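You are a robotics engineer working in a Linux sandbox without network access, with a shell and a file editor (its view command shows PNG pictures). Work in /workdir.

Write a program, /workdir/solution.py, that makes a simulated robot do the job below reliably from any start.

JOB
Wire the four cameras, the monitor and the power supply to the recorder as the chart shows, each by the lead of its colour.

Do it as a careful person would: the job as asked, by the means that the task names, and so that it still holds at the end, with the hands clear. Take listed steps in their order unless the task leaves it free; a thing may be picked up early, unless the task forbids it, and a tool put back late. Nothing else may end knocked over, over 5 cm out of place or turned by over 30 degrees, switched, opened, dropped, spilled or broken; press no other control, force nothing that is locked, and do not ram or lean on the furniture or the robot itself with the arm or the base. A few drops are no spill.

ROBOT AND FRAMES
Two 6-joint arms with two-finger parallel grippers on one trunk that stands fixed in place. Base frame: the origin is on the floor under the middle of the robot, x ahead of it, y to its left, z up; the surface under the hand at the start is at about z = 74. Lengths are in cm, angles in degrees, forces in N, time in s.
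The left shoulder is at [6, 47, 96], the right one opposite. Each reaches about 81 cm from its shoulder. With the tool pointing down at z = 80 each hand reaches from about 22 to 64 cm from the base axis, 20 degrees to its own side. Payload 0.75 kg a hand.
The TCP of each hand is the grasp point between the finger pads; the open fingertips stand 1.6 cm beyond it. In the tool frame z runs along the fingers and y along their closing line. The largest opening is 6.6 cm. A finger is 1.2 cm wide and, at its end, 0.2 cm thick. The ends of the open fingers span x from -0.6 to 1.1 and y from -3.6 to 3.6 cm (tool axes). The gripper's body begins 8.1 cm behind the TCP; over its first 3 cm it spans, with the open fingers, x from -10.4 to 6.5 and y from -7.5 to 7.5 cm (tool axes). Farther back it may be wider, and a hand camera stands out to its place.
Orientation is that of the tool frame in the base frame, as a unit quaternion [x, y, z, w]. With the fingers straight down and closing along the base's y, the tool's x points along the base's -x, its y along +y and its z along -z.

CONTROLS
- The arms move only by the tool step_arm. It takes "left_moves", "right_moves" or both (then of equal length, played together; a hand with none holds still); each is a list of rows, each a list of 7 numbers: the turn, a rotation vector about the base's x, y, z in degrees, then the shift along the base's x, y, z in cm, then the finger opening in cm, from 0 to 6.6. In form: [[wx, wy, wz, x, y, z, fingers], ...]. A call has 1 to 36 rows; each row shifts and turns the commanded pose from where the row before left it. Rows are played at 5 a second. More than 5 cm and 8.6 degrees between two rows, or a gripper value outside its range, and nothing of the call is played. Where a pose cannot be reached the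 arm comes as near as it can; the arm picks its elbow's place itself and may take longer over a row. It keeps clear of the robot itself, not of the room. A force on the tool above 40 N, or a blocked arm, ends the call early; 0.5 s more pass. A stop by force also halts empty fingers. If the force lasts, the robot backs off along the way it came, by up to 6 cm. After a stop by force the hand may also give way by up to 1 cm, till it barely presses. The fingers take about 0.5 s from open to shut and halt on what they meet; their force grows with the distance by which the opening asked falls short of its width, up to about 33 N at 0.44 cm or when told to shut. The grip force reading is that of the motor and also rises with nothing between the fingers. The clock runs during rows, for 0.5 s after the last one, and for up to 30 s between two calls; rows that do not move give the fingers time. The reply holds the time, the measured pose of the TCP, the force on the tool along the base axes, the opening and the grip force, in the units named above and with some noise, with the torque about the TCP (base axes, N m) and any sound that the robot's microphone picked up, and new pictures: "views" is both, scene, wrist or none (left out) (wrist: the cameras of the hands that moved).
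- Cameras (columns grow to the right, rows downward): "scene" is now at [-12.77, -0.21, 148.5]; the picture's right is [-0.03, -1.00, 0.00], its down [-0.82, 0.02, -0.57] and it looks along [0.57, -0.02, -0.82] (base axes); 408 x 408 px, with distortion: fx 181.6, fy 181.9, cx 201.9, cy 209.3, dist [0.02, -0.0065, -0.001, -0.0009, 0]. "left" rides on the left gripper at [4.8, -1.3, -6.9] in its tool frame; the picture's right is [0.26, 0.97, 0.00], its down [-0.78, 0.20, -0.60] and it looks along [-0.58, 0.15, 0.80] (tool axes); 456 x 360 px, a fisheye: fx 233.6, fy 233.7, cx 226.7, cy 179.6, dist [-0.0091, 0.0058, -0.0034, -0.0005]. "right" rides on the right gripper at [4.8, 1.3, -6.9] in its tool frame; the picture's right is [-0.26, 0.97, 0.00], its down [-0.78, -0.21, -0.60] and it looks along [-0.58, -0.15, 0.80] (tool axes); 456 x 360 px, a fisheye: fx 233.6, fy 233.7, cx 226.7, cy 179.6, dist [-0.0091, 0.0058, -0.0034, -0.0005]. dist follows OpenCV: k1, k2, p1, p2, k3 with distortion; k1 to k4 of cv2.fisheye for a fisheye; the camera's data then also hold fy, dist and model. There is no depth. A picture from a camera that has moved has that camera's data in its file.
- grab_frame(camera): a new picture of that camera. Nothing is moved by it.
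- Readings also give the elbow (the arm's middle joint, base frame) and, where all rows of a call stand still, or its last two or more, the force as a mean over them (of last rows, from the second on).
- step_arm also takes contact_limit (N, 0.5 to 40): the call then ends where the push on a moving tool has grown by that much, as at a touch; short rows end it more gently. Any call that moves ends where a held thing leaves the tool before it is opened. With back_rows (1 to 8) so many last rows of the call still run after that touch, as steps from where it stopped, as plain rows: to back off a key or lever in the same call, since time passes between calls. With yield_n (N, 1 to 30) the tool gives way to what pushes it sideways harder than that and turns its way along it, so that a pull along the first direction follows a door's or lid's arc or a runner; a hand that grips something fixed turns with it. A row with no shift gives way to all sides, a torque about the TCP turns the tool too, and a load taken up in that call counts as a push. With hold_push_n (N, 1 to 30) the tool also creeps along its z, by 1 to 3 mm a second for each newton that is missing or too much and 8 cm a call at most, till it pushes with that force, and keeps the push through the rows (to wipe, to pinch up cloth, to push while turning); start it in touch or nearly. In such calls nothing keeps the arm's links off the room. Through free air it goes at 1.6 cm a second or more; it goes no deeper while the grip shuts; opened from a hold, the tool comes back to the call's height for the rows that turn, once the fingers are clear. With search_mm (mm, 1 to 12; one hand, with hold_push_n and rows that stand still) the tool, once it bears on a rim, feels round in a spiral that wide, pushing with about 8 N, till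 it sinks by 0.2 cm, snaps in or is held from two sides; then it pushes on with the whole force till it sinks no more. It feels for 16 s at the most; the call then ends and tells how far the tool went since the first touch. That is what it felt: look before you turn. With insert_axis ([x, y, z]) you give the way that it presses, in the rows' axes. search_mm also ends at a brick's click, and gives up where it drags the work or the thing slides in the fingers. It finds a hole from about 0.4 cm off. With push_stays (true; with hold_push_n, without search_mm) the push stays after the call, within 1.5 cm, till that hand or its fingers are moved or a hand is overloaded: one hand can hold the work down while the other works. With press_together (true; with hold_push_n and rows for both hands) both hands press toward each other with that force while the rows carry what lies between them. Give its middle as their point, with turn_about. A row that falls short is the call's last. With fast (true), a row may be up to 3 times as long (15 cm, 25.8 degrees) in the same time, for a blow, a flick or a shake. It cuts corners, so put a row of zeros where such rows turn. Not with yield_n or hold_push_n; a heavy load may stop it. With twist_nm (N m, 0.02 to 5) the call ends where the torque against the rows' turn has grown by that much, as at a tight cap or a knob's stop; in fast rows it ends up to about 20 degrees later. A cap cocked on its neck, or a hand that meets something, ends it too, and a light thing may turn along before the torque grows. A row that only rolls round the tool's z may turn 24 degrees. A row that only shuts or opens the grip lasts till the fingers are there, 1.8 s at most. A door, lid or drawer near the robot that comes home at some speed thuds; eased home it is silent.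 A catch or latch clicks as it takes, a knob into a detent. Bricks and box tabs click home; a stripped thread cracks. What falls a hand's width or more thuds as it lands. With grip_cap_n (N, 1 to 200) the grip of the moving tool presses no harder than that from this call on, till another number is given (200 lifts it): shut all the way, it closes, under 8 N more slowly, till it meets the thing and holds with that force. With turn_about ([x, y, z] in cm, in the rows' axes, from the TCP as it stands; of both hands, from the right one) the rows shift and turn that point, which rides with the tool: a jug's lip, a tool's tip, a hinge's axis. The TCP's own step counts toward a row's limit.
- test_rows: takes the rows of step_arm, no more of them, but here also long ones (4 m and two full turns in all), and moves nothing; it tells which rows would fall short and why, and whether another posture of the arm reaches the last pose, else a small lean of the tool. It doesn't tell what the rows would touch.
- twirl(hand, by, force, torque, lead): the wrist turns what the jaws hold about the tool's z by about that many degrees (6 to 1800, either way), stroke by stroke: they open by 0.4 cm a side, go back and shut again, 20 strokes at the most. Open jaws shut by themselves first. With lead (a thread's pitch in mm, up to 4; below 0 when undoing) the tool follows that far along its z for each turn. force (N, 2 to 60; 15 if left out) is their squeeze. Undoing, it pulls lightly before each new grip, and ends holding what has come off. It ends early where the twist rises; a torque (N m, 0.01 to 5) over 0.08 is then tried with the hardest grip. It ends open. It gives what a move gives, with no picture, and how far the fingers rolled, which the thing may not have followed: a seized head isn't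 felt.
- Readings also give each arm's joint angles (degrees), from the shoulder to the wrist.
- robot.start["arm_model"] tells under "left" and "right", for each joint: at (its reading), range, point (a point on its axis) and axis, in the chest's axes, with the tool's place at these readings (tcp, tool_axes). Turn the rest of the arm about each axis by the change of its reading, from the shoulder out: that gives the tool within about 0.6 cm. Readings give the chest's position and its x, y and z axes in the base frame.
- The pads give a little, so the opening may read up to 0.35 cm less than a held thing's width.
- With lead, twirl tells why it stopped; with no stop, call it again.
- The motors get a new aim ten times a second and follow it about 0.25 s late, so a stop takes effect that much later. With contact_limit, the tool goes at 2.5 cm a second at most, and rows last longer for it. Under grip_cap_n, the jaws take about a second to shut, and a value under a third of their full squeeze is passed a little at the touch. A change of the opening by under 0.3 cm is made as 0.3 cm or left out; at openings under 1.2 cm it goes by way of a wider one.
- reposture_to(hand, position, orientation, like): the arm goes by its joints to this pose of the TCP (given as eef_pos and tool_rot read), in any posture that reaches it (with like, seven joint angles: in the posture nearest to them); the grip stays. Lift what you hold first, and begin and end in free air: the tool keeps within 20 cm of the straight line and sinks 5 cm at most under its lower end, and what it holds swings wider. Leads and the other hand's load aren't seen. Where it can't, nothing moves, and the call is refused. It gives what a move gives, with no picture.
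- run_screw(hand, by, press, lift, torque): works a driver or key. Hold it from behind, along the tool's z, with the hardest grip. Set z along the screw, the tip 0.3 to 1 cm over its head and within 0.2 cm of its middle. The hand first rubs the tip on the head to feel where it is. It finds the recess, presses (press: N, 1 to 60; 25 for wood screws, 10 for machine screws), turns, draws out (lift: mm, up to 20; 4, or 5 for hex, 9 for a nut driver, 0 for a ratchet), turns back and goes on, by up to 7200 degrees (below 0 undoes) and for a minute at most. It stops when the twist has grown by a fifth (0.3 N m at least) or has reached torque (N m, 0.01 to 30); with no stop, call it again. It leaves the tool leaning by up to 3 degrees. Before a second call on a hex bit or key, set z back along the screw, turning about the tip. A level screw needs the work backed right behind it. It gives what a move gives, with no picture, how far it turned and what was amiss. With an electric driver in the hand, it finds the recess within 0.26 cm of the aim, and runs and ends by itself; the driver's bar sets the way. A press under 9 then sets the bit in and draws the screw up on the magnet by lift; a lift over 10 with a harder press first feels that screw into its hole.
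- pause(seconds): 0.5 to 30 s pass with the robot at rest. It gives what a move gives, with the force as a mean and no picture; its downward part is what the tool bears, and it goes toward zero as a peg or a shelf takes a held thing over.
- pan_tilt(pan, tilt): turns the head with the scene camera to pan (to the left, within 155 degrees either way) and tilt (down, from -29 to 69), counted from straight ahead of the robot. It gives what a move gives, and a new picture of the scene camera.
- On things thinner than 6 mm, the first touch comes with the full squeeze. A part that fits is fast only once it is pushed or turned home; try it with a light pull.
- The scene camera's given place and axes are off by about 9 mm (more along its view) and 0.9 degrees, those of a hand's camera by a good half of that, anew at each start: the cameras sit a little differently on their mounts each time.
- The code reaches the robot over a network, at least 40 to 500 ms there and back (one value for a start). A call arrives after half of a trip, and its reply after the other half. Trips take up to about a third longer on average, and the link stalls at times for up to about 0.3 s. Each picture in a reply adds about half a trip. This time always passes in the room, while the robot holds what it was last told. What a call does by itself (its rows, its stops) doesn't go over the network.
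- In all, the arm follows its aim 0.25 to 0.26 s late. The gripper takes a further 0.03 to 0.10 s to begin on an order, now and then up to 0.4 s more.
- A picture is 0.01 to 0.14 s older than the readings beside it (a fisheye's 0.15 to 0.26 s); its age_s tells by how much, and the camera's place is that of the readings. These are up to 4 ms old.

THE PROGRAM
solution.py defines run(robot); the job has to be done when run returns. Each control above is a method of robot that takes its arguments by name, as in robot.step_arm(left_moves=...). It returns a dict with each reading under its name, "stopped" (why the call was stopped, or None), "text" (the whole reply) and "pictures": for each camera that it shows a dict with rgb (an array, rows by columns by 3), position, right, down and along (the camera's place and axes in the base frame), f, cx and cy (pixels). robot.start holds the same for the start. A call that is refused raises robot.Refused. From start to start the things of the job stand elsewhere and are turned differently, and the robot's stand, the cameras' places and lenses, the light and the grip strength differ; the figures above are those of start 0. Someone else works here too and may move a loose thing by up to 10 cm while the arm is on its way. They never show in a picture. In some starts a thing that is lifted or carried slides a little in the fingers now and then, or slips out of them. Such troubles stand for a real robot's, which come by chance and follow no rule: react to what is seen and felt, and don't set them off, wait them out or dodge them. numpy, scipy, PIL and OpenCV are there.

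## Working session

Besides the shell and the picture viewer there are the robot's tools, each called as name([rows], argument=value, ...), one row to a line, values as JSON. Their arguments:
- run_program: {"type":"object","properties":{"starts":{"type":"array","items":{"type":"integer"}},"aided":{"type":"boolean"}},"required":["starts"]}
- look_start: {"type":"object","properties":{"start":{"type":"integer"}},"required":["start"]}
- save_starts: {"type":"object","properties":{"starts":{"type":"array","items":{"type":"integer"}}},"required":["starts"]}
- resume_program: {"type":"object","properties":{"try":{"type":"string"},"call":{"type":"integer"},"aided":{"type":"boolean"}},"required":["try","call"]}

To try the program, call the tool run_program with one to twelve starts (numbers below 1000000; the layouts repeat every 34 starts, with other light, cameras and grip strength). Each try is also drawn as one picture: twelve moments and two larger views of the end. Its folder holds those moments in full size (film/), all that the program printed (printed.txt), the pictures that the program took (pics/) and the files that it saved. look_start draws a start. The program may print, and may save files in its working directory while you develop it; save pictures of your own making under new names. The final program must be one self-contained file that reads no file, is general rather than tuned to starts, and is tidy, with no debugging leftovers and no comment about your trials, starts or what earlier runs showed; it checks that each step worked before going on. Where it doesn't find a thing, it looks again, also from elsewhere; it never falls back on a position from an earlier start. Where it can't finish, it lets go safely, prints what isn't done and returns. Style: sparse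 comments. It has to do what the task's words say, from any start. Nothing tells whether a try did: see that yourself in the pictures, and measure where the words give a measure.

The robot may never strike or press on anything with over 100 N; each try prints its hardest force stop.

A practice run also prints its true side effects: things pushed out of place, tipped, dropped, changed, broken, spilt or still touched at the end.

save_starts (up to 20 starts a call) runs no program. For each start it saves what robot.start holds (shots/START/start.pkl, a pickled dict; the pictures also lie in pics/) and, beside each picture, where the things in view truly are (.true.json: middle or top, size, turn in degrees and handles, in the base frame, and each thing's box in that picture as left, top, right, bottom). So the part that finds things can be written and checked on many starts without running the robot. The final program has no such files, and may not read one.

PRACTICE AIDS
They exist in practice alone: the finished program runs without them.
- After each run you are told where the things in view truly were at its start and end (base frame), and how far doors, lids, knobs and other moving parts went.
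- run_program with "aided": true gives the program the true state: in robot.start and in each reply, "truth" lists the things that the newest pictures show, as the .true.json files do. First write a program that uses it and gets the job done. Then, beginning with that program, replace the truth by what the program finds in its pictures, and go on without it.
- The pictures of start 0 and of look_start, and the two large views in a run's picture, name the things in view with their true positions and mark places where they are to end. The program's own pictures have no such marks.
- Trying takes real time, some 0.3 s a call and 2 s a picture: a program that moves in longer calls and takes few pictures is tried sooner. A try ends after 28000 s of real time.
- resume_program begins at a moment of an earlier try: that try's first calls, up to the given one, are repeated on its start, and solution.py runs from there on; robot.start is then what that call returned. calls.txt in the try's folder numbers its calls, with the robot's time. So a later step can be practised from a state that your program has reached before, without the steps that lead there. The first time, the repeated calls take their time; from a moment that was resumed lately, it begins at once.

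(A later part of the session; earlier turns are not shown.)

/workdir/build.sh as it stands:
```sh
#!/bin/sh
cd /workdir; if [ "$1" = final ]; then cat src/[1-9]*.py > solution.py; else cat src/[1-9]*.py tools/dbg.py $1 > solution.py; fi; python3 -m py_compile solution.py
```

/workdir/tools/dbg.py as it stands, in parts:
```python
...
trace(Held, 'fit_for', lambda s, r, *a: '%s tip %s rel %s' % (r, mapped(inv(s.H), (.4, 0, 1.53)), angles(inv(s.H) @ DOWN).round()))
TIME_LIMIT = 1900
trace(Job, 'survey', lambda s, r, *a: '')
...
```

```bash
cd /workdir && cat src/4_plug.py src/2_model.py
```

```text
# ---------------------------------------------------------------- plugs
# A plug's frame lies in the middle of its boot, x towards the tip, y across its broad side.

class Shape:
    def __init__(self, boot, tip):
        self.boot, self.tip = np.array(boot, float), np.array(tip, float)
        self.reach = boot[0] / 2 + tip[0]
        self.parts = [(np.zeros(3), self.boot / 2), (np.array([(boot[0] + tip[0]) / 2, 0, 0]), self.tip / 2)]
        self.cord = (np.array([-boot[0] / 2 - 2, 0, 0]), np.array([2, .4, .4]))

    def edges(self, eye):
        """The edges seen from eye. In place of a colour mix: 1 for the boot's outline, 0 for its creases, -1 for the tip."""
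        rows = []
        for part, (centre, half) in enumerate(self.parts):
            for axis, si, sj in itertools.product(range(3), (-1, 1), (-1, 1)):
                u, a, b = np.eye(3)[axis], np.eye(3)[(axis + 1) % 3] * si, np.eye(3)[(axis + 2) % 3] * sj
                mid = centre + (a + b) * half
                sight = (eye - mid) / norm(eye - mid)
                low, high = sorted((sight @ a, sight @ b))
                if high < 0 or (low > 0 and (part or low < .15)) or (part and mid[0] < centre[0]):
                    continue
                role = -1 if part else int(low <= 0)
                normal = a + b if role else a - b
                count = int(np.clip(half[axis] * 8, 3, 9))
                rows.append(edge(mid - u * half, mid + u * half, normal, count, .14 / half[axis] / 2 + .05, (role, 0, 0)))
        E = np.vstack(rows)
        hidden = pierces(E[:, :3], eye, *self.cord) | ((E[:, 9] < 0) & pierces(E[:, :3], eye, np.zeros(3), self.boot / 2 + .03))
        return E[~hidden & ~((E[:, 9] > 0) & pierces(E[:, :3], eye, *self.parts[1]))]


def pierces(P, eye, centre, half):
    """Whether the lines from the points P to eye pass through the box."""
    d = eye - P + 1e-9
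    t = np.sort(np.stack([(centre - half - P) / d, (centre + half - P) / d]), axis=0)
    return t[1].min(1) > np.maximum(t[0].max(1), 0)


SHAPES = {'network': Shape((2.68, 1.29, 1.07), (1.22, 1.18, .77)),
          'video': Shape((2.7, 1.91, 1.06), (.87, 1.38, .42)),
          'power': Shape((2.68, 1.06, 1.06), (.95, .42, .42))}


def colour_steps(view, uv, t, n, reach):
    s = np.arange(-reach - 1.5, reach + 1.51, .5)
    p = profiles(view.rgb, uv, t, n, s)
    rise = norm(p[:, 3:] + p[:, 2:-1] - p[:, 1:-2] - p[:, :-3], axis=2)
    shift, found = peaks(rise / (p.mean((1, 2))[:, None] + 20) / .14, s[:-3] + .75, reach)
    return shift, found & (sample(view.clear, uv) > .5)


KINDS = {'green': 'network', 'red': 'network', 'blue': 'network', 'yellow': 'network', 'white': 'video', 'black': 'power'}
HUES = {'green': (-1, .05), 'red': (.87, -.48), 'blue': (-.45, .89), 'yellow': (.08, -1)}
CELL, YAWS = .15, np.arange(-180, 180, 10)
GRID = np.stack(np.meshgrid(np.arange(TABLE_FRONT - 2, .5, CELL), np.arange(-TABLE_SIDE - 2, TABLE_SIDE + 2, CELL), [.8],
                            indexing='ij'), -1)[:, :, 0]


def on_table(P, margin):
    return (P[..., 0] > TABLE_FRONT + margin) & (P[..., 0] < -margin) & (abs(P[..., 1]) < TABLE_SIDE - margin)


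def along_sight(view, P, z):
    """The points at height z that the view shows in the same place as P."""
    sight = view.T[:3, 3] - P
    return P + sight * (z - P[..., 2:]) / sight[..., 2:]


def table_colour(view):
    uv = view.project(GRID[::3, ::3][on_table(GRID[::3, ::3], 1)])
    uv = uv[sample(view.clear, uv) > .9]
    return np.median(sample(view.rgb, uv), 0) if len(uv) > 300 else None


def tints(view, table):
    """For each lead's colour, how much each pixel looks like it."""
    a = np.log((cv2.GaussianBlur(view.rgb, (0, 0), .7) + 8) / (table + 8))
    u, w, light = a[..., 0] - a[..., 1], a[..., 2] - (a[..., 0] + a[..., 1]) / 2, a.mean(2)
    size = np.hypot(u, w) + 1e-6
    maps = {c: ramp(size, .18, .36) * ramp((u * hue[0] + w * hue[1]) / size, .86, .95) for c, hue in HUES.items()}
    plain = (view.clear * (size < .07) * (light > -1)).astype(np.float32)
    light = light - cv2.blur(light * plain, (61, 61)) / (cv2.blur(plain, (61, 61)) + .01)
    maps['white'] = ramp(w + .4 * np.minimum(light, .25), .08, .16) * ramp(size, .36, .26) * ramp(light, -.15, 0)
    maps['black'] = ramp(light, -.45, -.7) * ramp(size, .45, .3)
    return {c: m.astype(np.float32) for c, m in maps.items()}


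def plan_view(view):
    """The table from above in each lead's colour, and the cells that the view shows."""
    uv, sight = view.project(GRID), view.T[:3, 3] - GRID
    seen = (sight[..., 2] > .5 * norm(sight, axis=2)) & (sample(view.clear, uv) > .9) & on_table(along_sight(view, GRID, 0), .25)
    return {colour: sample(tint, uv) * seen for colour, tint in view.tints.items()}, seen


def plan_values(plan, P):
    return sample(plan, ((P[..., :2] - GRID[0, 0, :2]) / CELL)[..., ::-1])


def strip_scores(plan, cells, judge):
    """How judge rates a strip at each cell and yaw. It is given the plan's mean along (from x, to x, at y)."""
    along, soft = np.c_[np.cos(np.radians(YAWS)), np.sin(np.radians(YAWS))], cv2.GaussianBlur(plan, (0, 0), .8)

    def mean(x0, x1, y):
        steps = np.linspace(x0, x1, 6)[:, None, None] * along + y * along[:, ::-1] * (-1, 1)
        return sample(soft, (cells[:, None, None] + steps / CELL)[..., ::-1]).mean(1)

    return judge(mean) if len(cells) else np.zeros((0, len(YAWS)))


def best_strips(plan, cells, judge, least, spacing, count):
    """Poses of the strips that judge rates best, in order."""
    scores, found = strip_scores(plan, cells, judge), []
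    score = scores.max(1)
    while len(found) < count and score.max(initial=0) > least:
        k = score.argmax()
        found.append(facing(GRID[tuple(cells[k])], YAWS[scores[k].argmax()]))
        score[norm(cells - cells[k], axis=1) * CELL < spacing] = 0
    return found


def boot_candidates(plan, colour):
    flank = SHAPES[KINDS[colour]].boot[1] / 2 + .55

    def judge(mean):
        body = np.minimum(mean(-1.1, 1.1, .4), mean(-1.1, 1.1, -.4))
        return body * (.75 + .25 * mean(-2.9, -1.6, 0)) - (mean(-1.1, 1.1, flank) + mean(-1.1, 1.1, -flank)) / 4 - mean(1.7, 3, 0) / 2

    return best_strips(plan, np.argwhere(cv2.blur(plan, (7, 7)) > .5), judge, .42, 3, 4)


def cord_points(plan, spacing=2.):
    judge = lambda mean: mean(-1.2, 1.2, 0) - mean(-1, 1, .65) - mean(-1, 1, -.65) - (mean(-1, 1, .25) - mean(-1, 1, -.25)) ** 2
    return best_strips(plan, np.argwhere(plan > .6), judge, .6, spacing, 40)


def overlaid(under, over):
    """How plainly the cord in one plan is interrupted by the lead in the other, which then lies on top."""
    def judge(mean):
        return np.max([np.minimum(mean(a, b, 0), mean(-b, -a, 0)) for a, b in ((.7, 2), (1.6, 3.2))], 0) - mean(-.2, .2, 0)

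    cells = np.argwhere((cv2.blur(over, (3, 3)) > .7) & (cv2.blur(under, (25, 25)) > .02))
    return strip_scores(under, cells, judge).max(initial=0)


def patches(shape, E, eye, up, colour):
    """Points that should show the lead's colour, and points round the boot that should not. White shows only on top."""
    half, inner = shape.boot / 2, [[(x - shape.boot[0] / 2, 0, 0) for x in (-.5, -.8, -1.1, -1.4)]]
    for axis, side in itertools.product(range(3), (-1, 1)):
        P = np.insert(np.array(list(itertools.product((-.7, -.25, .25, .7), repeat=2))), axis, side, 1) * half
        sight = (eye - P.mean(0)) / norm(eye - P.mean(0))
        if side * sight[axis] > .25 and (axis or side < 0) and (colour != 'white' or side * up[axis] == abs(up).max()):
            inner.append(P)
    rim = E[E[:, 9] > 0]
    out = np.cross(rim[:, 3:6], eye - rim[:, :3])
    out *= (np.sign((out * rim[:, 6:9]).sum(1)) / norm(out, axis=1))[:, None]
    outer = rim[:, :3] + .28 * out
    return np.vstack(inner), outer[~pierces(outer, outer + 1.5 * (outer - eye), *shape.cord) & ~pierces(outer, eye, *shape.cord)]


class Sighting:
    """A plug fitted to one view, starting from guess; sd bounds the shift and turn in the plug's own axes."""

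    def __init__(self, view, colour, guess, sd, count=1500):
        shape, tint = SHAPES[KINDS[colour]], view.tints[colour]
        prior = np.diag(np.array(sd, float) ** 2)
        place = lambda x: guess @ nudged(np.eye(4), x)
        to_camera = lambda x: inv(view.T) @ place(x)
        eye = lambda x: inv(to_camera(x))[:3, 3]
        x = np.zeros(6)
        E = shape.edges(eye(x))
        inner, outer = patches(shape, E, eye(x), guess[2, :3], colour)
        n = traces(view, carried(to_camera(x), E))[2]
        weights = np.vstack([np.c_[n[:, 0] ** 2, 2 * n[:, 0] * n[:, 1], n[:, 1] ** 2, np.zeros((len(n), 3))],
                             np.tile(np.eye(6)[3], (len(inner), 1)), np.tile(np.eye(6)[4], (len(outer), 1))])

        def features(blur):
            G, soft = gradients(view, blur), cv2.GaussianBlur(tint, (0, 0), blur)
            gx, gy = G[..., :3], G[..., 3:]
            soft = np.where(view.clear > .5, soft, .5)
            return np.dstack([(gx * gx).mean(2), (gx * gy).mean(2), (gy * gy).mean(2), soft, 1 - soft, soft])

        if count:
            x = search(view, np.vstack([E[:, :3], inner, outer]), weights, features, to_camera, prior, count, 1.5)
        E = shape.edges(eye(x))
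        x, _, agree, shown = refine(view, E, to_camera, x, prior, colour_steps, (2, 1.5, 1.5))
        self.T, looks = place(x), []
        for P in patches(shape, E, eye(x), self.T[2, :3], colour):
            uv = view.pixels(mapped(to_camera(x), P))
            clear = sample(view.clear, uv)
            looks.append(float((sample(tint, uv) * clear).sum() / (clear.sum() + 1e-6)))
        self.filled, self.spilt = looks
        self.shown = float(shown.mean())
        self.match = float((agree & shown).sum() / max(shown.sum(), 10))
        self.score = (self.match + self.filled - self.spilt) / 2 - x @ inv(prior) @ x / 200
        self.plausible = self.match > .55 and self.filled > .4 and self.shown > .4


def best_sighting(view, colour, guesses, sd):
    """The best fit to the view. The first guess is the likeliest; the others are tried only where it fits badly."""
    first = Sighting(view, colour, guesses[0], sd)
    if first.match > .82 and first.score > .7 or len(guesses) == 1:
        return first
    other = max((Sighting(view, colour, guess, sd, 800) for guess in guesses[1:]), key=lambda seen: seen.score)
    return other if other.score > first.score + .05 else first


def gripped_sighting(view, colour, P, trust):
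    """Fits a plug between the fingers, where it can only have slid and pivoted from P. Also gives how well its outline shows."""
    shape, G = SHAPES[KINDS[colour]], gradients(view, 1)
    slips = np.array([(x, 0, z) for x in np.arange(-1.2, 1.21, .08) for z in np.arange(-.72, .73, .08)])
    found = []
    for rise in range(-36, 37, 3):
        T = P @ facing(rise=rise)
        to_camera = inv(view.T) @ T
        E = shape.edges(inv(to_camera)[:3, 3])
        E = E[E[:, 9] >= 0]
        uv, _, n = traces(view, carried(to_camera, E))
        weights = np.minimum(norm(view.pixels(mapped(to_camera, E[:, :3] + .2 * E[:, 3:6])) - uv, axis=1) / 4, 1) * (1 + abs(E[:, 4]))
        U = view.project(mapped(T, E[:, :3]) + (slips @ P[:3, :3].T)[:, None])
        steps = [sample(G[..., :3].copy(), U + k * n) * n[:, :1] + sample(G[..., 3:].copy(), U + k * n) * n[:, 1:] for k in (-.8, .8)]
        strength = np.minimum(np.max([(step ** 2).mean(2) for step in steps], 0), .6)
        shows = ((strength - .2) * (sample(view.clear, U) > .9)) @ weights
        score = shows - .6 * trust * np.log1p((slips ** 2).sum(1) / .2 ** 2 + (rise / 4) ** 2)
        k = score.argmax()
        found.append((score[k], shows[k], shifted(T, P[:3, :3] @ slips[k])))
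    _, shows, T = max(found, key=lambda f: f[0])
    return Sighting(view, colour, T, np.array([.2, .07, .2, 2, 5, 1.5]) / trust, 0 if colour == 'black' else 1000), shows


def loose_sighting(view, colour, G, sd=(.5, .5, .3, 10, 6, 8)):
    """Fits a plug near G that may be rolled, held up by other leads, or point the other way."""
    yaw, rise, _ = angles(G)
    rolls = (0, 30, -30) if colour == 'black' else (0, 35, -35, 70, -70)
    others = [facing(along_sight(view, G[:3, 3], z), yaw, rise, roll) for z in (.6, 1.6, 2.8) for roll in rolls]
    others += [facing(G[:3, 3], yaw + 180, -rise, roll) for roll in rolls[:3]]
    if colour == 'white':
        others += [facing(along_sight(view, G[:3, 3], z) - (0, 0, z - .95), yaw + about, 0, 90) for z in (.95, 1.9) for about in (0, 180)]
    return best_sighting(view, colour, [G] + others, sd)


def loose_plugs(view, colour, plan):
    """Sightings of the plugs of that colour that the view shows on the table."""
    guesses = [pose(along_sight(view, G[:3, 3], .6), G[:3, :3]) for G in boot_candidates(plan, colour)]
    return [seen for seen in (loose_sighting(view, colour, G) for G in guesses) if seen.score > .62 and seen.shown > .6]


# ---------------------------------------------------------------- shapes of the things

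PORT_Z = 3.6
HOLES = {'network': (1.33, .94), 'video': (1.54, .59), 'power': (.62, .62)}
PORTS = {'monitor': ('video', 32.5), 'CAM A': ('network', 24.), 'CAM B': ('network', 16.5), 'VIDEO': ('video', 9.4),
         'CH 1': ('network', 5.4), 'CH 2': ('network', 1.8), 'CH 3': ('network', -1.8), 'CH 4': ('network', -5.4),
         '48 V': ('power', -9.4), 'CAM C': ('network', -16.5), 'CAM D': ('network', -24.), 'supply': ('power', -32.5)}
TABLE_FRONT, TABLE_SIDE, DEVICE_TOP = -27.9, 38.8, 6.27
CHART = facing((32.3, -.8, 15.82), rise=-20)
SWATCH_MIX = ((.33, .33, .33), (-.6, 0, 1.2), (.8, .6, -.8), (-.8, .7, .7), (1.1, -.8, .3))


def bench_edges():
    rows = []
    for kind, y in PORTS.values():
        if kind == 'power':
            a = np.arange(10) * np.pi / 5
            n = np.c_[0 * a, np.cos(a), np.sin(a)]
            rows.append(np.c_[(0, y, PORT_Z) + HOLES[kind][0] / 2 * n, np.cross((1, 0, 0), n), n, np.tile(GREY, (10, 1))])
        else:
            rows.append(outline(y, PORT_Z, *HOLES[kind], 1, 4, 3 if kind == 'network' else 2))
    rows += [outline(0, 3.515, 23.05, 5.06, -1, 24, 6), outline(32.5, 3.515, 6.41, 5.06, -1, 8, 6)]
    for y, w, count in ((0, 23, 24), (32.3, 6.6, 8), (-32.3, 6.6, 8)):
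        rows.append(edge((0, y - w / 2, 0), (0, y + w / 2, 0), (0, 0, -1), count))
    for y in (24, 16.5, -16.5, -24):
        rows.append(edge((0, y - 3, DEVICE_TOP), (0, y + 3, DEVICE_TOP), (0, 0, 1), 7))
    for i, mix in enumerate(SWATCH_MIX):
        rows.append(carried(CHART, outline(0, 3.6 * i, 16.32, 2.42, 1, 6, 2, mix)))
    for s in (-1, 1):
        rows.append(edge((TABLE_FRONT, s * TABLE_SIDE, 0), (0, s * TABLE_SIDE, 0), (0, -s, 0), 16))
    rows.append(edge((TABLE_FRONT, -TABLE_SIDE, 0), (TABLE_FRONT, TABLE_SIDE, 0), (1, 0, 0), 36))
    rows.append(edge((16.7, -11, 6.2), (16.7, 11, 6.2), (1, 0, 0), 12))
    return np.vstack(rows)


def finger_edges(width):
    a, b = (.88, -.02, 1.53), (-.09, -.02, 1.53)
    E = np.vstack([edge(b, (-1.73, .43, -3.06), (-1, -1, 0), 24, .035), edge(a, b, (0, 0, 1), 5, .2),
                   edge((.88, .2, 1.53), (1.61, 1.67, -2), (0, 1, 0), 20, .05)])
    E[:, 1] += width / 2
    return np.vstack([E, carried(np.diag([1., -1, 1, 1]), E)])


def solid(corners, count=6):
    """Points on all lines between the corners of a convex body."""
    corners = np.array(corners, float)
    s = np.linspace(0, 1, count)[:, None]
    return np.unique(np.vstack([a + s * (b - a) for a, b in itertools.combinations(corners, 2)]).round(3), axis=0)


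BENCH = bench_edges()
# Convex pieces of the finger on the tool's +y side, measured from its pad.
FINGER = [solid([(.88, 0, 1.53), (-.09, 0, 1.53), (.88, .22, 1.53), (-.09, .22, 1.53),
                 (2, .55, -3.9), (-2.06, .52, -4), (2, 2.5, -3.9), (-2.06, 2.5, -4)]),
          solid([(x, y, z) for x in (-2.3, 2.1) for y in (.55, 3.7) for z in (-3.6, -6.5)])]
# The whole hand, roughly: a finger's two outer edges, the rails with the camera, and the box round the body.
WEDGE = np.vstack([np.linspace(tip, root, 24) for tip, root in
                   (((.88, .25, 1.53), (2.9, 4.25, -8.1)), ((-.09, .25, 1.53), (-3.5, 4.25, -8.1)))])
RAILS = np.vstack([solid(list(itertools.product(*spans)), 5) for spans in
                   (((-3, 3), (-7.5, 7.5), (-8.1, -11.1)), ((3, 6.5), (-3.5, 3.5), (-7, -11.1)))])
BODY = solid(list(itertools.product((-10.4, 6.5), (-7.5, 7.5), (-8.1, -11.1))), 4)


def finger_points(opening):
    P = WEDGE + (0, opening / 2, 0)
    return np.vstack([P, P * (1, -1, 1)])
```

```bash
cd /workdir && sed -i 's/^TIME_LIMIT = 1900/TIME_LIMIT = 2200/' tools/dbg.py && ./build.sh && cp -r src /tmp/src_052 && tail -3 solution.py | cut -c1-120
```

```text
    finally:
        _print('seated', len(JOB.seated), 'missing', sorted(set(PORTS) - set(JOB.seated)), 'troubles', sum('!!' in l for
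        pickle.dump(LOG, open('log.pkl', 'wb')); pickle.dump(CALLS, open('calls.pkl', 'wb')); open('trace.txt', 'w').wri
```

run_program(starts=[112,113,140,114,31,1,2,3], aided=true)

```text
start 112: the program ran to its end; ended at 887 s after 490 calls; force stops 4, the hardest at 40 N; side effects: none; picture: runs/053_start112/film.png
truly, at the start (base frame, cm): green network lead middle [25.2, 3.2, 74.3]; green network plug middle [25.9, 25.4, 74.6], turned -2.0 degrees; green network plug middle [24.5, -19.0, 74.6], turned 178.0 degrees; white video lead middle [30.5, 4.3, 74.4]; white video plug middle [30.1, 26.3, 74.6], turned 0.0 degrees; white video plug middle [31.9, -17.8, 74.7], turned -175.0 degrees; red network lead middle [41.7, -10.4, 74.3]; red network plug middle [41.6, 11.9, 74.6], turned 0.0 degrees; red network plug middle [41.6, -32.6, 74.6], turned -180.0 degrees; blue network lead middle [32.3, -6.0, 74.3]; blue network plug middle [35.4, 16.1, 74.6], turned -8.0 degrees; blue network plug middle [29.2, -28.0, 74.6], turned 172.0 degrees; black power lead middle [48.3, -5.7, 74.3]; black power plug middle [47.8, 16.4, 74.6], turned 3.0 degrees; black power plug middle [48.2, -27.8, 74.6], turned -180.0 degrees; yellow network lead middle [46.6, 9.0, 74.4]
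truly, at the end (base frame, cm): green network lead middle [37.2, 10.5, 76.0]; green network plug middle [48.7, 15.0, 77.8], turned -92.0 degrees; green network plug middle [48.7, 3.9, 77.8], turned -91.0 degrees; white video lead middle [38.3, 19.6, 75.9]; white video plug middle [48.5, 30.9, 77.7], turned -89.0 degrees; white video plug middle [48.5, 7.9, 77.8], turned -91.0 degrees; red network lead middle [38.3, 11.2, 75.8]; red network plug middle [48.7, 22.5, 77.8], turned -90.0 degrees; red network plug middle [48.7, 0.3, 77.8], turned -91.0 degrees; blue network lead middle [38.1, -14.8, 76.4]; blue network plug middle [48.7, -3.3, 77.8], turned -90.0 degrees; blue network plug middle [48.7, -25.5, 77.8], turned -90.0 degrees; black power lead middle [38.4, -21.5, 75.6]; black power plug middle [48.4, -10.8, 77.8], turned -91.0 degrees; black power plug middle [48.5, -34.0, 77.7], turned -91.0 degrees; yellow network lead middle [37.8, -15.7, 75.9]
seated 12 missing [] troubles 3 shifts 5 cpu 87

start 113: the program ran to its end; ended at 740 s after 405 calls; force stops 2, the hardest at 40 N; side effects: none; picture: runs/053_start113/film.png
truly, at the start (base frame, cm): green network lead middle [26.6, -6.6, 74.3]; green network plug middle [27.6, 15.6, 74.6], turned -2.0 degrees; green network plug middle [25.6, -28.8, 74.6], turned 177.0 degrees; white video lead middle [30.0, 5.4, 74.3]; white video plug middle [30.0, 27.4, 74.6], turned 0.0 degrees; white video plug middle [30.2, -16.7, 74.6], turned -178.0 degrees; red network lead middle [35.3, -15.7, 74.3]; red network plug middle [34.3, 5.8, 74.6], turned 18.0 degrees; red network plug middle [29.0, -36.6, 74.6], turned 156.0 degrees; blue network lead middle [36.6, -3.7, 74.5];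 blue network plug middle [32.6, 17.8, 74.6], turned -2.0 degrees; blue network plug middle [46.7, -23.1, 74.7], turned -142.0 degrees; black power lead middle [39.0, -16.5, 74.3]; black power plug middle [41.6, 5.4, 74.6], turned -7.0 degrees; black power plug middle [36.5, -38.5, 74.6], turned 173.0 degrees; yellow network lead middle [43.8, -1.1, 74.3]
truly, at the end (base frame, cm): green network lead middle [37.2, 5.2, 75.9]; green network plug middle [48.7, 10.0, 77.8], turned -91.0 degrees; green network plug middle [48.7, -1.2, 77.7], turned -89.0 degrees; white video lead middle [39.1, 15.2, 75.6]; white video plug middle [48.5, 26.0, 77.8], turned -90.0 degrees; white video plug middle [48.5, 2.9, 77.8], turned 89.0 degrees; red network lead middle [38.3, 6.2, 75.9]; red network plug middle [48.7, 17.5, 77.8], turned -90.0 degrees; red network plug middle [48.7, -4.8, 77.8], turned -89.0 degrees; blue network lead middle [38.2, -19.8, 75.9]; blue network plug middle [48.7, -8.4, 77.8], turned -88.0 degrees; blue network plug middle [48.7, -30.5, 77.8], turned -90.0 degrees; black power lead middle [38.1, -26.9, 75.9]; black power plug middle [48.4, -39.0, 77.7], turned -91.0 degrees; yellow network lead middle [37.9, -20.8, 76.3]; yellow network plug middle [48.7, -12.0, 77.8], turned -89.0 degrees
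seated 12 missing [] troubles 1 shifts 1 cpu 61

start 140: the program ran to its end; ended at 416 s after 236 calls; force stops 2, the hardest at 44 N; side effects: kit lead red a is still touched; kit lead red is still touched; picture: runs/053_start140/film.png
truly, at the start (base frame, cm): green network lead middle [25.6, -9.2, 74.3]; green network plug middle [25.8, 13.1, 74.6], turned 0.0 degrees; green network plug middle [25.5, -31.4, 74.6], turned -179.0 degrees; white video lead middle [31.0, 2.6, 74.6]; white video plug middle [30.4, 24.5, 74.6], turned 7.0 degrees; white video plug middle [29.9, -19.3, 74.7], turned 180.0 degrees; red network lead middle [30.6, -4.5, 74.5]; red network plug middle [33.4, 17.5, 74.8], turned 86.0 degrees; red network plug middle [26.6, -26.4, 74.7], turned 78.0 degrees; blue network lead middle [36.0, -15.9, 74.3]; blue network plug middle [35.5, 6.3, 74.6], turned 1.0 degrees; blue network plug middle [36.6, -38.2, 74.6], turned -179.0 degrees; black power lead middle [45.6, -13.6, 74.3]; black power plug middle [45.2, 8.4, 74.6], turned 1.0 degrees; black power plug middle [46.1, -35.7, 74.6], turned -179.0 degrees; yellow network lead middle [40.1, 0.2, 74.3]
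truly, at the end (base frame, cm): green network lead middle [25.6, -9.2, 74.3]; green network plug middle [25.8, 13.1, 74.6], turned 0.0 degrees; green network plug middle [25.5, -31.4, 74.6], turned -179.0 degrees; white video lead middle [34.5, 12.5, 75.2]; white video plug middle [28.9, -8.0, 74.7], turned 179.0 degrees; red network lead middle [29.8, 2.1, 74.6]; red network plug middle [34.5, 23.8, 74.9], turned 83.0 degrees; red network plug middle [26.8, -19.9, 74.7], turned 87.0 degrees; blue network lead middle [38.1, -20.1, 76.1]; blue network plug middle [48.7, -30.5, 77.8], turned -90.0 degrees; black power lead middle [38.0, -27.5, 76.4]; black power plug middle [48.5, -38.9, 77.8], turned -92.0 degrees; yellow network lead middle [37.1, -16.8, 76.0]; speed dome box middle [38.3, 57.3, 72.0], turned -93.0 degrees
n self.shift(colour, G, port)
           ~~~~~~~~~~^^^^^^^^^^^^^^^^^
  File "solution.py", line 1658, in g
    try: r = f(s, *a, **k)
             ~^^^^^^^^^^^^
  File "solution.py", line 1425, in shift
    planner.rolls += [np.sign(lean - grasp.lean)] * self.on_side
                     ~~~~~~~~~~~~~~~~~~~~~~~~~~~~~^~~~~~~~~~~~~~
TypeError: can't multiply sequence by non-int of type 'numpy.bool'

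seated 7 missing ['CAM A', 'CAM B', 'CH 1', 'CH 2', 'VIDEO'] troubles 1 shifts 0 cpu 36

start 114: the program ran to its end; ended at 2261 s after 1277 calls; force stops 35, the hardest at 59 N; side effects: kit lead white a on the floor; kit lead white b on the floor; picture: runs/053_start114/film.png
truly, at the start (base frame, cm): green network lead middle [28.6, 5.7, 74.3]; green network plug middle [28.2, 27.9, 74.6], turned 1.0 degrees; green network plug middle [28.7, -16.6, 74.6], turned 178.0 degrees; white video lead middle [31.6, 12.7, 74.4]; white video plug middle [34.8, 34.5, 74.6], turned -8.0 degrees; white video plug middle [27.7, -9.0, 74.7], turned 168.0 degrees; red network lead middle [33.7, 2.0, 74.3]; red network plug middle [34.1, 24.3, 74.6], turned -1.0 degrees; red network plug middle [33.5, -20.2, 74.6], turned 180.0 degrees; blue network lead middle [37.2, 4.0, 74.3]; blue network plug middle [37.8, 26.2, 74.6], turned -2.0 degrees; blue network plug middle [36.5, -18.2, 74.6], turned 178.0 degrees; black power lead middle [43.9, -8.0, 74.4]; black power plug middle [48.5, 13.5, 74.6], turned -12.0 degrees; black power plug middle [40.5, -29.7, 74.6], turned 174.0 degrees; yellow network lead middle [45.1, 12.8, 74.3]
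truly, at the end (base frame, cm): green network lead middle [37.7, 11.3, 75.9]; green network plug middle [48.6, 20.0, 77.8], turned -89.0 degrees; green network plug middle [48.7, 8.9, 77.8], turned -90.0 degrees; white video lead middle [16.2, 40.7, 0.3]; red network lead middle [38.3, 15.7, 76.1]; red network plug middle [48.6, 27.5, 77.8], turned -90.0 degrees; red network plug middle [48.7, 5.2, 77.7], turned -90.0 degrees; blue network lead middle [43.2, -4.4, 78.0]; blue network plug middle [48.7, 1.6, 77.7], turned -89.0 degrees; blue network plug middle [48.6, -20.4, 77.8], turned -93.0 degrees; black power lead middle [43.0, -12.5, 78.3]; black power plug middle [44.1, 8.6, 76.5], turned -26.0 degrees; black power plug middle [48.5, -28.9, 77.8], turned -93.0 degrees; yellow network lead middle [42.2, -0.9, 77.5]; speed dome box middle [38.3, 67.3, 72.0], turned -93.0 degrees
seated 9 missing ['48 V', 'VIDEO', 'monitor'] troubles 35 shifts 24 cpu 286

start 31: the program ran to its end; ended at 996 s after 489 calls; force stops 2, the hardest at 40 N; side effects: none; picture: runs/053_start31/film.png
truly, at the start (base frame, cm): green network lead middle [26.2, 6.8, 74.3]; green network plug middle [26.8, 29.0, 74.6], turned -2.0 degrees; green network plug middle [25.8, -15.5, 74.6], turned 179.0 degrees; white video lead middle [27.2, 20.2, 74.8]; white video plug middle [32.3, 41.5, 74.6], turned -14.0 degrees; white video plug middle [20.2, 0.2, 72.3], turned 153.0 degrees; red network lead middle [33.6, 10.2, 74.3]; red network plug middle [39.2, 31.6, 74.6], turned -23.0 degrees; red network plug middle [30.2, -11.8, 74.6], turned 170.0 degrees; blue network lead middle [48.6, 5.3, 74.4]; blue network plug middle [45.8, 27.3, 74.7], turned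 12.0 degrees; blue network plug middle [48.7, -16.9, 74.6], turned 175.0 degrees; black power lead middle [47.1, 15.1, 74.3]; black power plug middle [45.8, 37.1, 74.6], turned 6.0 degrees; black power plug middle [46.3, -7.0, 74.6], turned 174.0 degrees; yellow network lead middle [36.4, 25.3, 74.5]
truly, at the end (base frame, cm): green network lead middle [41.5, 30.4, 76.9]; green network plug middle [48.7, 30.0, 77.8], turned -92.0 degrees; green network plug middle [48.7, 18.9, 77.8], turned -91.0 degrees; white video lead middle [38.5, 34.5, 76.1]; white video plug middle [48.6, 46.0, 77.7], turned -90.0 degrees; white video plug middle [48.4, 22.9, 77.8], turned -91.0 degrees; red network lead middle [38.3, 26.5, 75.8]; red network plug middle [48.8, 37.5, 77.8], turned -90.0 degrees; red network plug middle [48.7, 15.3, 77.8], turned -92.0 degrees; blue network lead middle [38.1, 0.2, 75.8]; blue network plug middle [48.7, 11.6, 77.8], turned -89.0 degrees; blue network plug middle [48.7, -10.5, 77.8], turned -90.0 degrees; black power lead middle [38.2, -7.5, 76.2]; black power plug middle [48.5, 4.2, 77.8], turned -93.0 degrees; black power plug middle [48.5, -19.0, 77.7], turned -90.0 degrees; yellow network lead middle [37.1, 2.2, 75.9]
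seated 12 missing [] troubles 2 shifts 6 cpu 103

start 1: the program ran to its end; ended at 823 s after 460 calls; force stops 1, the hardest at 40 N; side effects: none; picture: runs/053_start1/film.png
truly, at the start (base frame, cm): green network lead middle [30.1, -14.1, 74.3]; green network plug middle [28.6, 8.1, 74.6], turned 6.0 degrees; green network plug middle [30.0, -36.3, 74.6], turned 177.0 degrees; white video lead middle [31.2, 1.1, 74.4]; white video plug middle [32.0, 23.0, 74.6], turned -3.0 degrees; white video plug middle [29.3, -20.9, 74.7], turned 172.0 degrees; red network lead middle [33.9, -7.3, 74.3]; red network plug middle [37.5, 14.7, 74.6], turned -13.0 degrees; red network plug middle [32.8, -29.4, 74.6], turned -179.0 degrees; blue network lead middle [37.2, -17.9, 74.3]; blue network plug middle [36.7, 4.3, 74.6], turned 5.0 degrees; blue network plug middle [36.6, -40.1, 74.6], turned 178.0 degrees; black power lead middle [40.9, -0.8, 74.3]; black power plug middle [37.9, 20.8, 74.6], turned 17.0 degrees; black power plug middle [40.6, -22.9, 74.6], turned 177.0 degrees; yellow network lead middle [46.1, -5.3, 74.3]
truly, at the end (base frame, cm): green network lead middle [37.6, 5.1, 76.0]; green network plug middle [48.7, 10.0, 77.8], turned -92.0 degrees; green network plug middle [48.7, -1.2, 77.8], turned -89.0 degrees; white video lead middle [38.3, 14.6, 76.1]; white video plug middle [48.6, 26.0, 77.8], turned -90.0 degrees; white video plug middle [48.5, 2.9, 77.8], turned -92.0 degrees; red network lead middle [37.9, 6.3, 75.9]; red network plug middle [48.7, 17.4, 77.8], turned -88.0 degrees; red network plug middle [48.7, -4.6, 77.8], turned -92.0 degrees; blue network lead middle [38.2, -20.1, 75.6]; blue network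 plug middle [48.6, -8.3, 77.7], turned -90.0 degrees; blue network plug middle [48.7, -30.5, 77.8], turned -90.0 degrees; black power lead middle [38.1, -27.8, 76.1]; black power plug middle [48.5, -16.0, 77.8], turned -89.0 degrees; black power plug middle [48.6, -39.0, 77.8], turned -90.0 degrees; yellow network lead middle [39.4, -11.9, 76.6]
seated 12 missing [] troubles 3 shifts 1 cpu 79

start 2: the program ran to its end; ended at 184 s after 103 calls; force stops 0; side effects: kit lead yellow is still touched; picture: runs/053_start2/film.png
truly, at the start (base frame, cm): green network lead middle [26.2, -6.1, 74.3]; green network plug middle [26.1, 16.2, 74.6], turned 0.0 degrees; green network plug middle [26.4, -28.3, 74.6], turned -178.0 degrees; white video lead middle [29.8, -0.7, 74.3]; white video plug middle [30.2, 21.3, 74.6], turned 0.0 degrees; white video plug middle [27.7, -22.6, 74.6], turned 171.0 degrees; red network lead middle [32.1, -11.5, 74.3]; red network plug middle [32.2, 10.8, 74.6], turned -1.0 degrees; red network plug middle [31.6, -33.7, 74.6], turned 178.0 degrees; blue network lead middle [35.8, 3.2, 74.3]; blue network plug middle [35.4, 25.4, 74.6], turned 1.0 degrees; blue network plug middle [36.3, -19.0, 74.6], turned -179.0 degrees; black power lead middle [47.5, -7.8, 74.3]; black power plug middle [48.3, 14.3, 74.6], turned -2.0 degrees; black power plug middle [46.9, -29.9, 74.6], turned 178.0 degrees; yellow network lead middle [45.1, 4.8, 74.3]
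truly, at the end (base frame, cm): green network lead middle [26.2, -6.1, 74.3]; green network plug middle [26.1, 16.2, 74.6], turned 0.0 degrees; green network plug middle [26.4, -28.3, 74.6], turned -178.0 degrees; white video lead middle [29.8, -0.7, 74.3]; white video plug middle [30.2, 21.3, 74.6], turned 0.0 degrees; white video plug middle [27.7, -22.6, 74.6], turned 171.0 degrees; red network lead middle [32.0, -11.5, 74.3]; red network plug middle [32.2, 10.7, 74.6], turned 0.0 degrees; red network plug middle [31.2, -33.8, 74.6], turned 176.0 degrees; blue network lead middle [35.8, 3.2, 74.3]; blue network plug middle [35.4, 25.4, 74.6], turned 1.0 degrees; blue network plug middle [36.0, -19.0, 74.6], turned 179.0 degrees; black power lead middle [38.2, -27.8, 75.8]; black power plug middle [48.5, -15.9, 77.7], turned -91.0 degrees; yellow network lead middle [45.2, 5.1, 74.3]; yellow network plug middle [46.7, 27.4, 74.6], turned -5.0 degrees
n self.shift(colour, G, port)
           ~~~~~~~~~~^^^^^^^^^^^^^^^^^
  File "solution.py", line 1658, in g
    try: r = f(s, *a, **k)
             ~^^^^^^^^^^^^
  File "solution.py", line 1425, in shift
    planner.rolls += [np.sign(lean - grasp.lean)] * self.on_side
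                     ~~~~~~~~~~~~~~~~~~~~~~~~~~~~~^~~~~~~~~~~~~~
TypeError: can't multiply sequence by non-int of type 'numpy.bool'

seated 2 missing ['CAM A', 'CAM B', 'CAM C', 'CAM D', 'CH 1', 'CH 2', 'CH 3', 'CH 4', 'VIDEO', 'monitor'] troubles 1 shifts 0 cpu 14

start 3: the program ran to its end; ended at 841 s after 440 calls; force stops 4, the hardest at 53 N; side effects: none; picture: runs/053_start3/film.png
truly, at the start (base frame, cm): green network lead middle [25.1, 1.9, 74.3]; green network plug middle [24.7, 24.2, 74.6], turned 1.0 degrees; green network plug middle [25.4, -20.3, 74.6], turned -179.0 degrees; white video lead middle [30.8, 10.8, 74.4]; white video plug middle [32.9, 32.7, 74.6], turned -9.0 degrees; white video plug middle [31.1, -11.1, 74.7], turned -172.0 degrees; red network lead middle [31.1, 2.1, 74.3]; red network plug middle [34.5, 24.0, 74.6], turned -13.0 degrees; red network plug middle [29.2, -20.1, 74.6], turned 176.0 degrees; blue network lead middle [35.6, -0.6, 74.4]; blue network plug middle [39.2, 21.3, 74.6], turned -8.0 degrees; blue network plug middle [32.0, -22.5, 74.6], turned 173.0 degrees; black power lead middle [37.6, -5.3, 74.3]; black power plug middle [34.5, 16.4, 74.6], turned 11.0 degrees; black power plug middle [40.0, -27.3, 74.6], turned -173.0 degrees; yellow network lead middle [43.1, 11.8, 74.3]
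truly, at the end (base frame, cm): green network lead middle [38.7, 16.2, 75.7]; green network plug middle [48.7, 20.0, 77.8], turned -91.0 degrees; green network plug middle [48.7, 8.8, 77.8], turned -89.0 degrees; white video lead middle [39.2, 24.1, 76.4]; white video plug middle [48.5, 35.9, 77.8], turned -89.0 degrees; white video plug middle [48.5, 12.9, 77.8], turned -91.0 degrees; red network lead middle [39.0, 16.7, 76.0]; red network plug middle [48.7, 27.6, 77.7], turned -92.0 degrees; red network plug middle [48.7, 5.3, 77.8], turned -90.0 degrees; blue network lead middle [38.2, -9.7, 75.9]; blue network plug middle [48.7, 1.7, 77.8], turned -90.0 degrees; blue network plug middle [48.7, -20.5, 77.8], turned -90.0 degrees; black power lead middle [38.1, -17.9, 76.2]; black power plug middle [48.5, -6.0, 77.8], turned -87.0 degrees; black power plug middle [48.5, -29.0, 77.8], turned -90.0 degrees; yellow network lead middle [37.0, -7.6, 75.9]
seated 12 missing [] troubles 1 shifts 3 cpu 58
```

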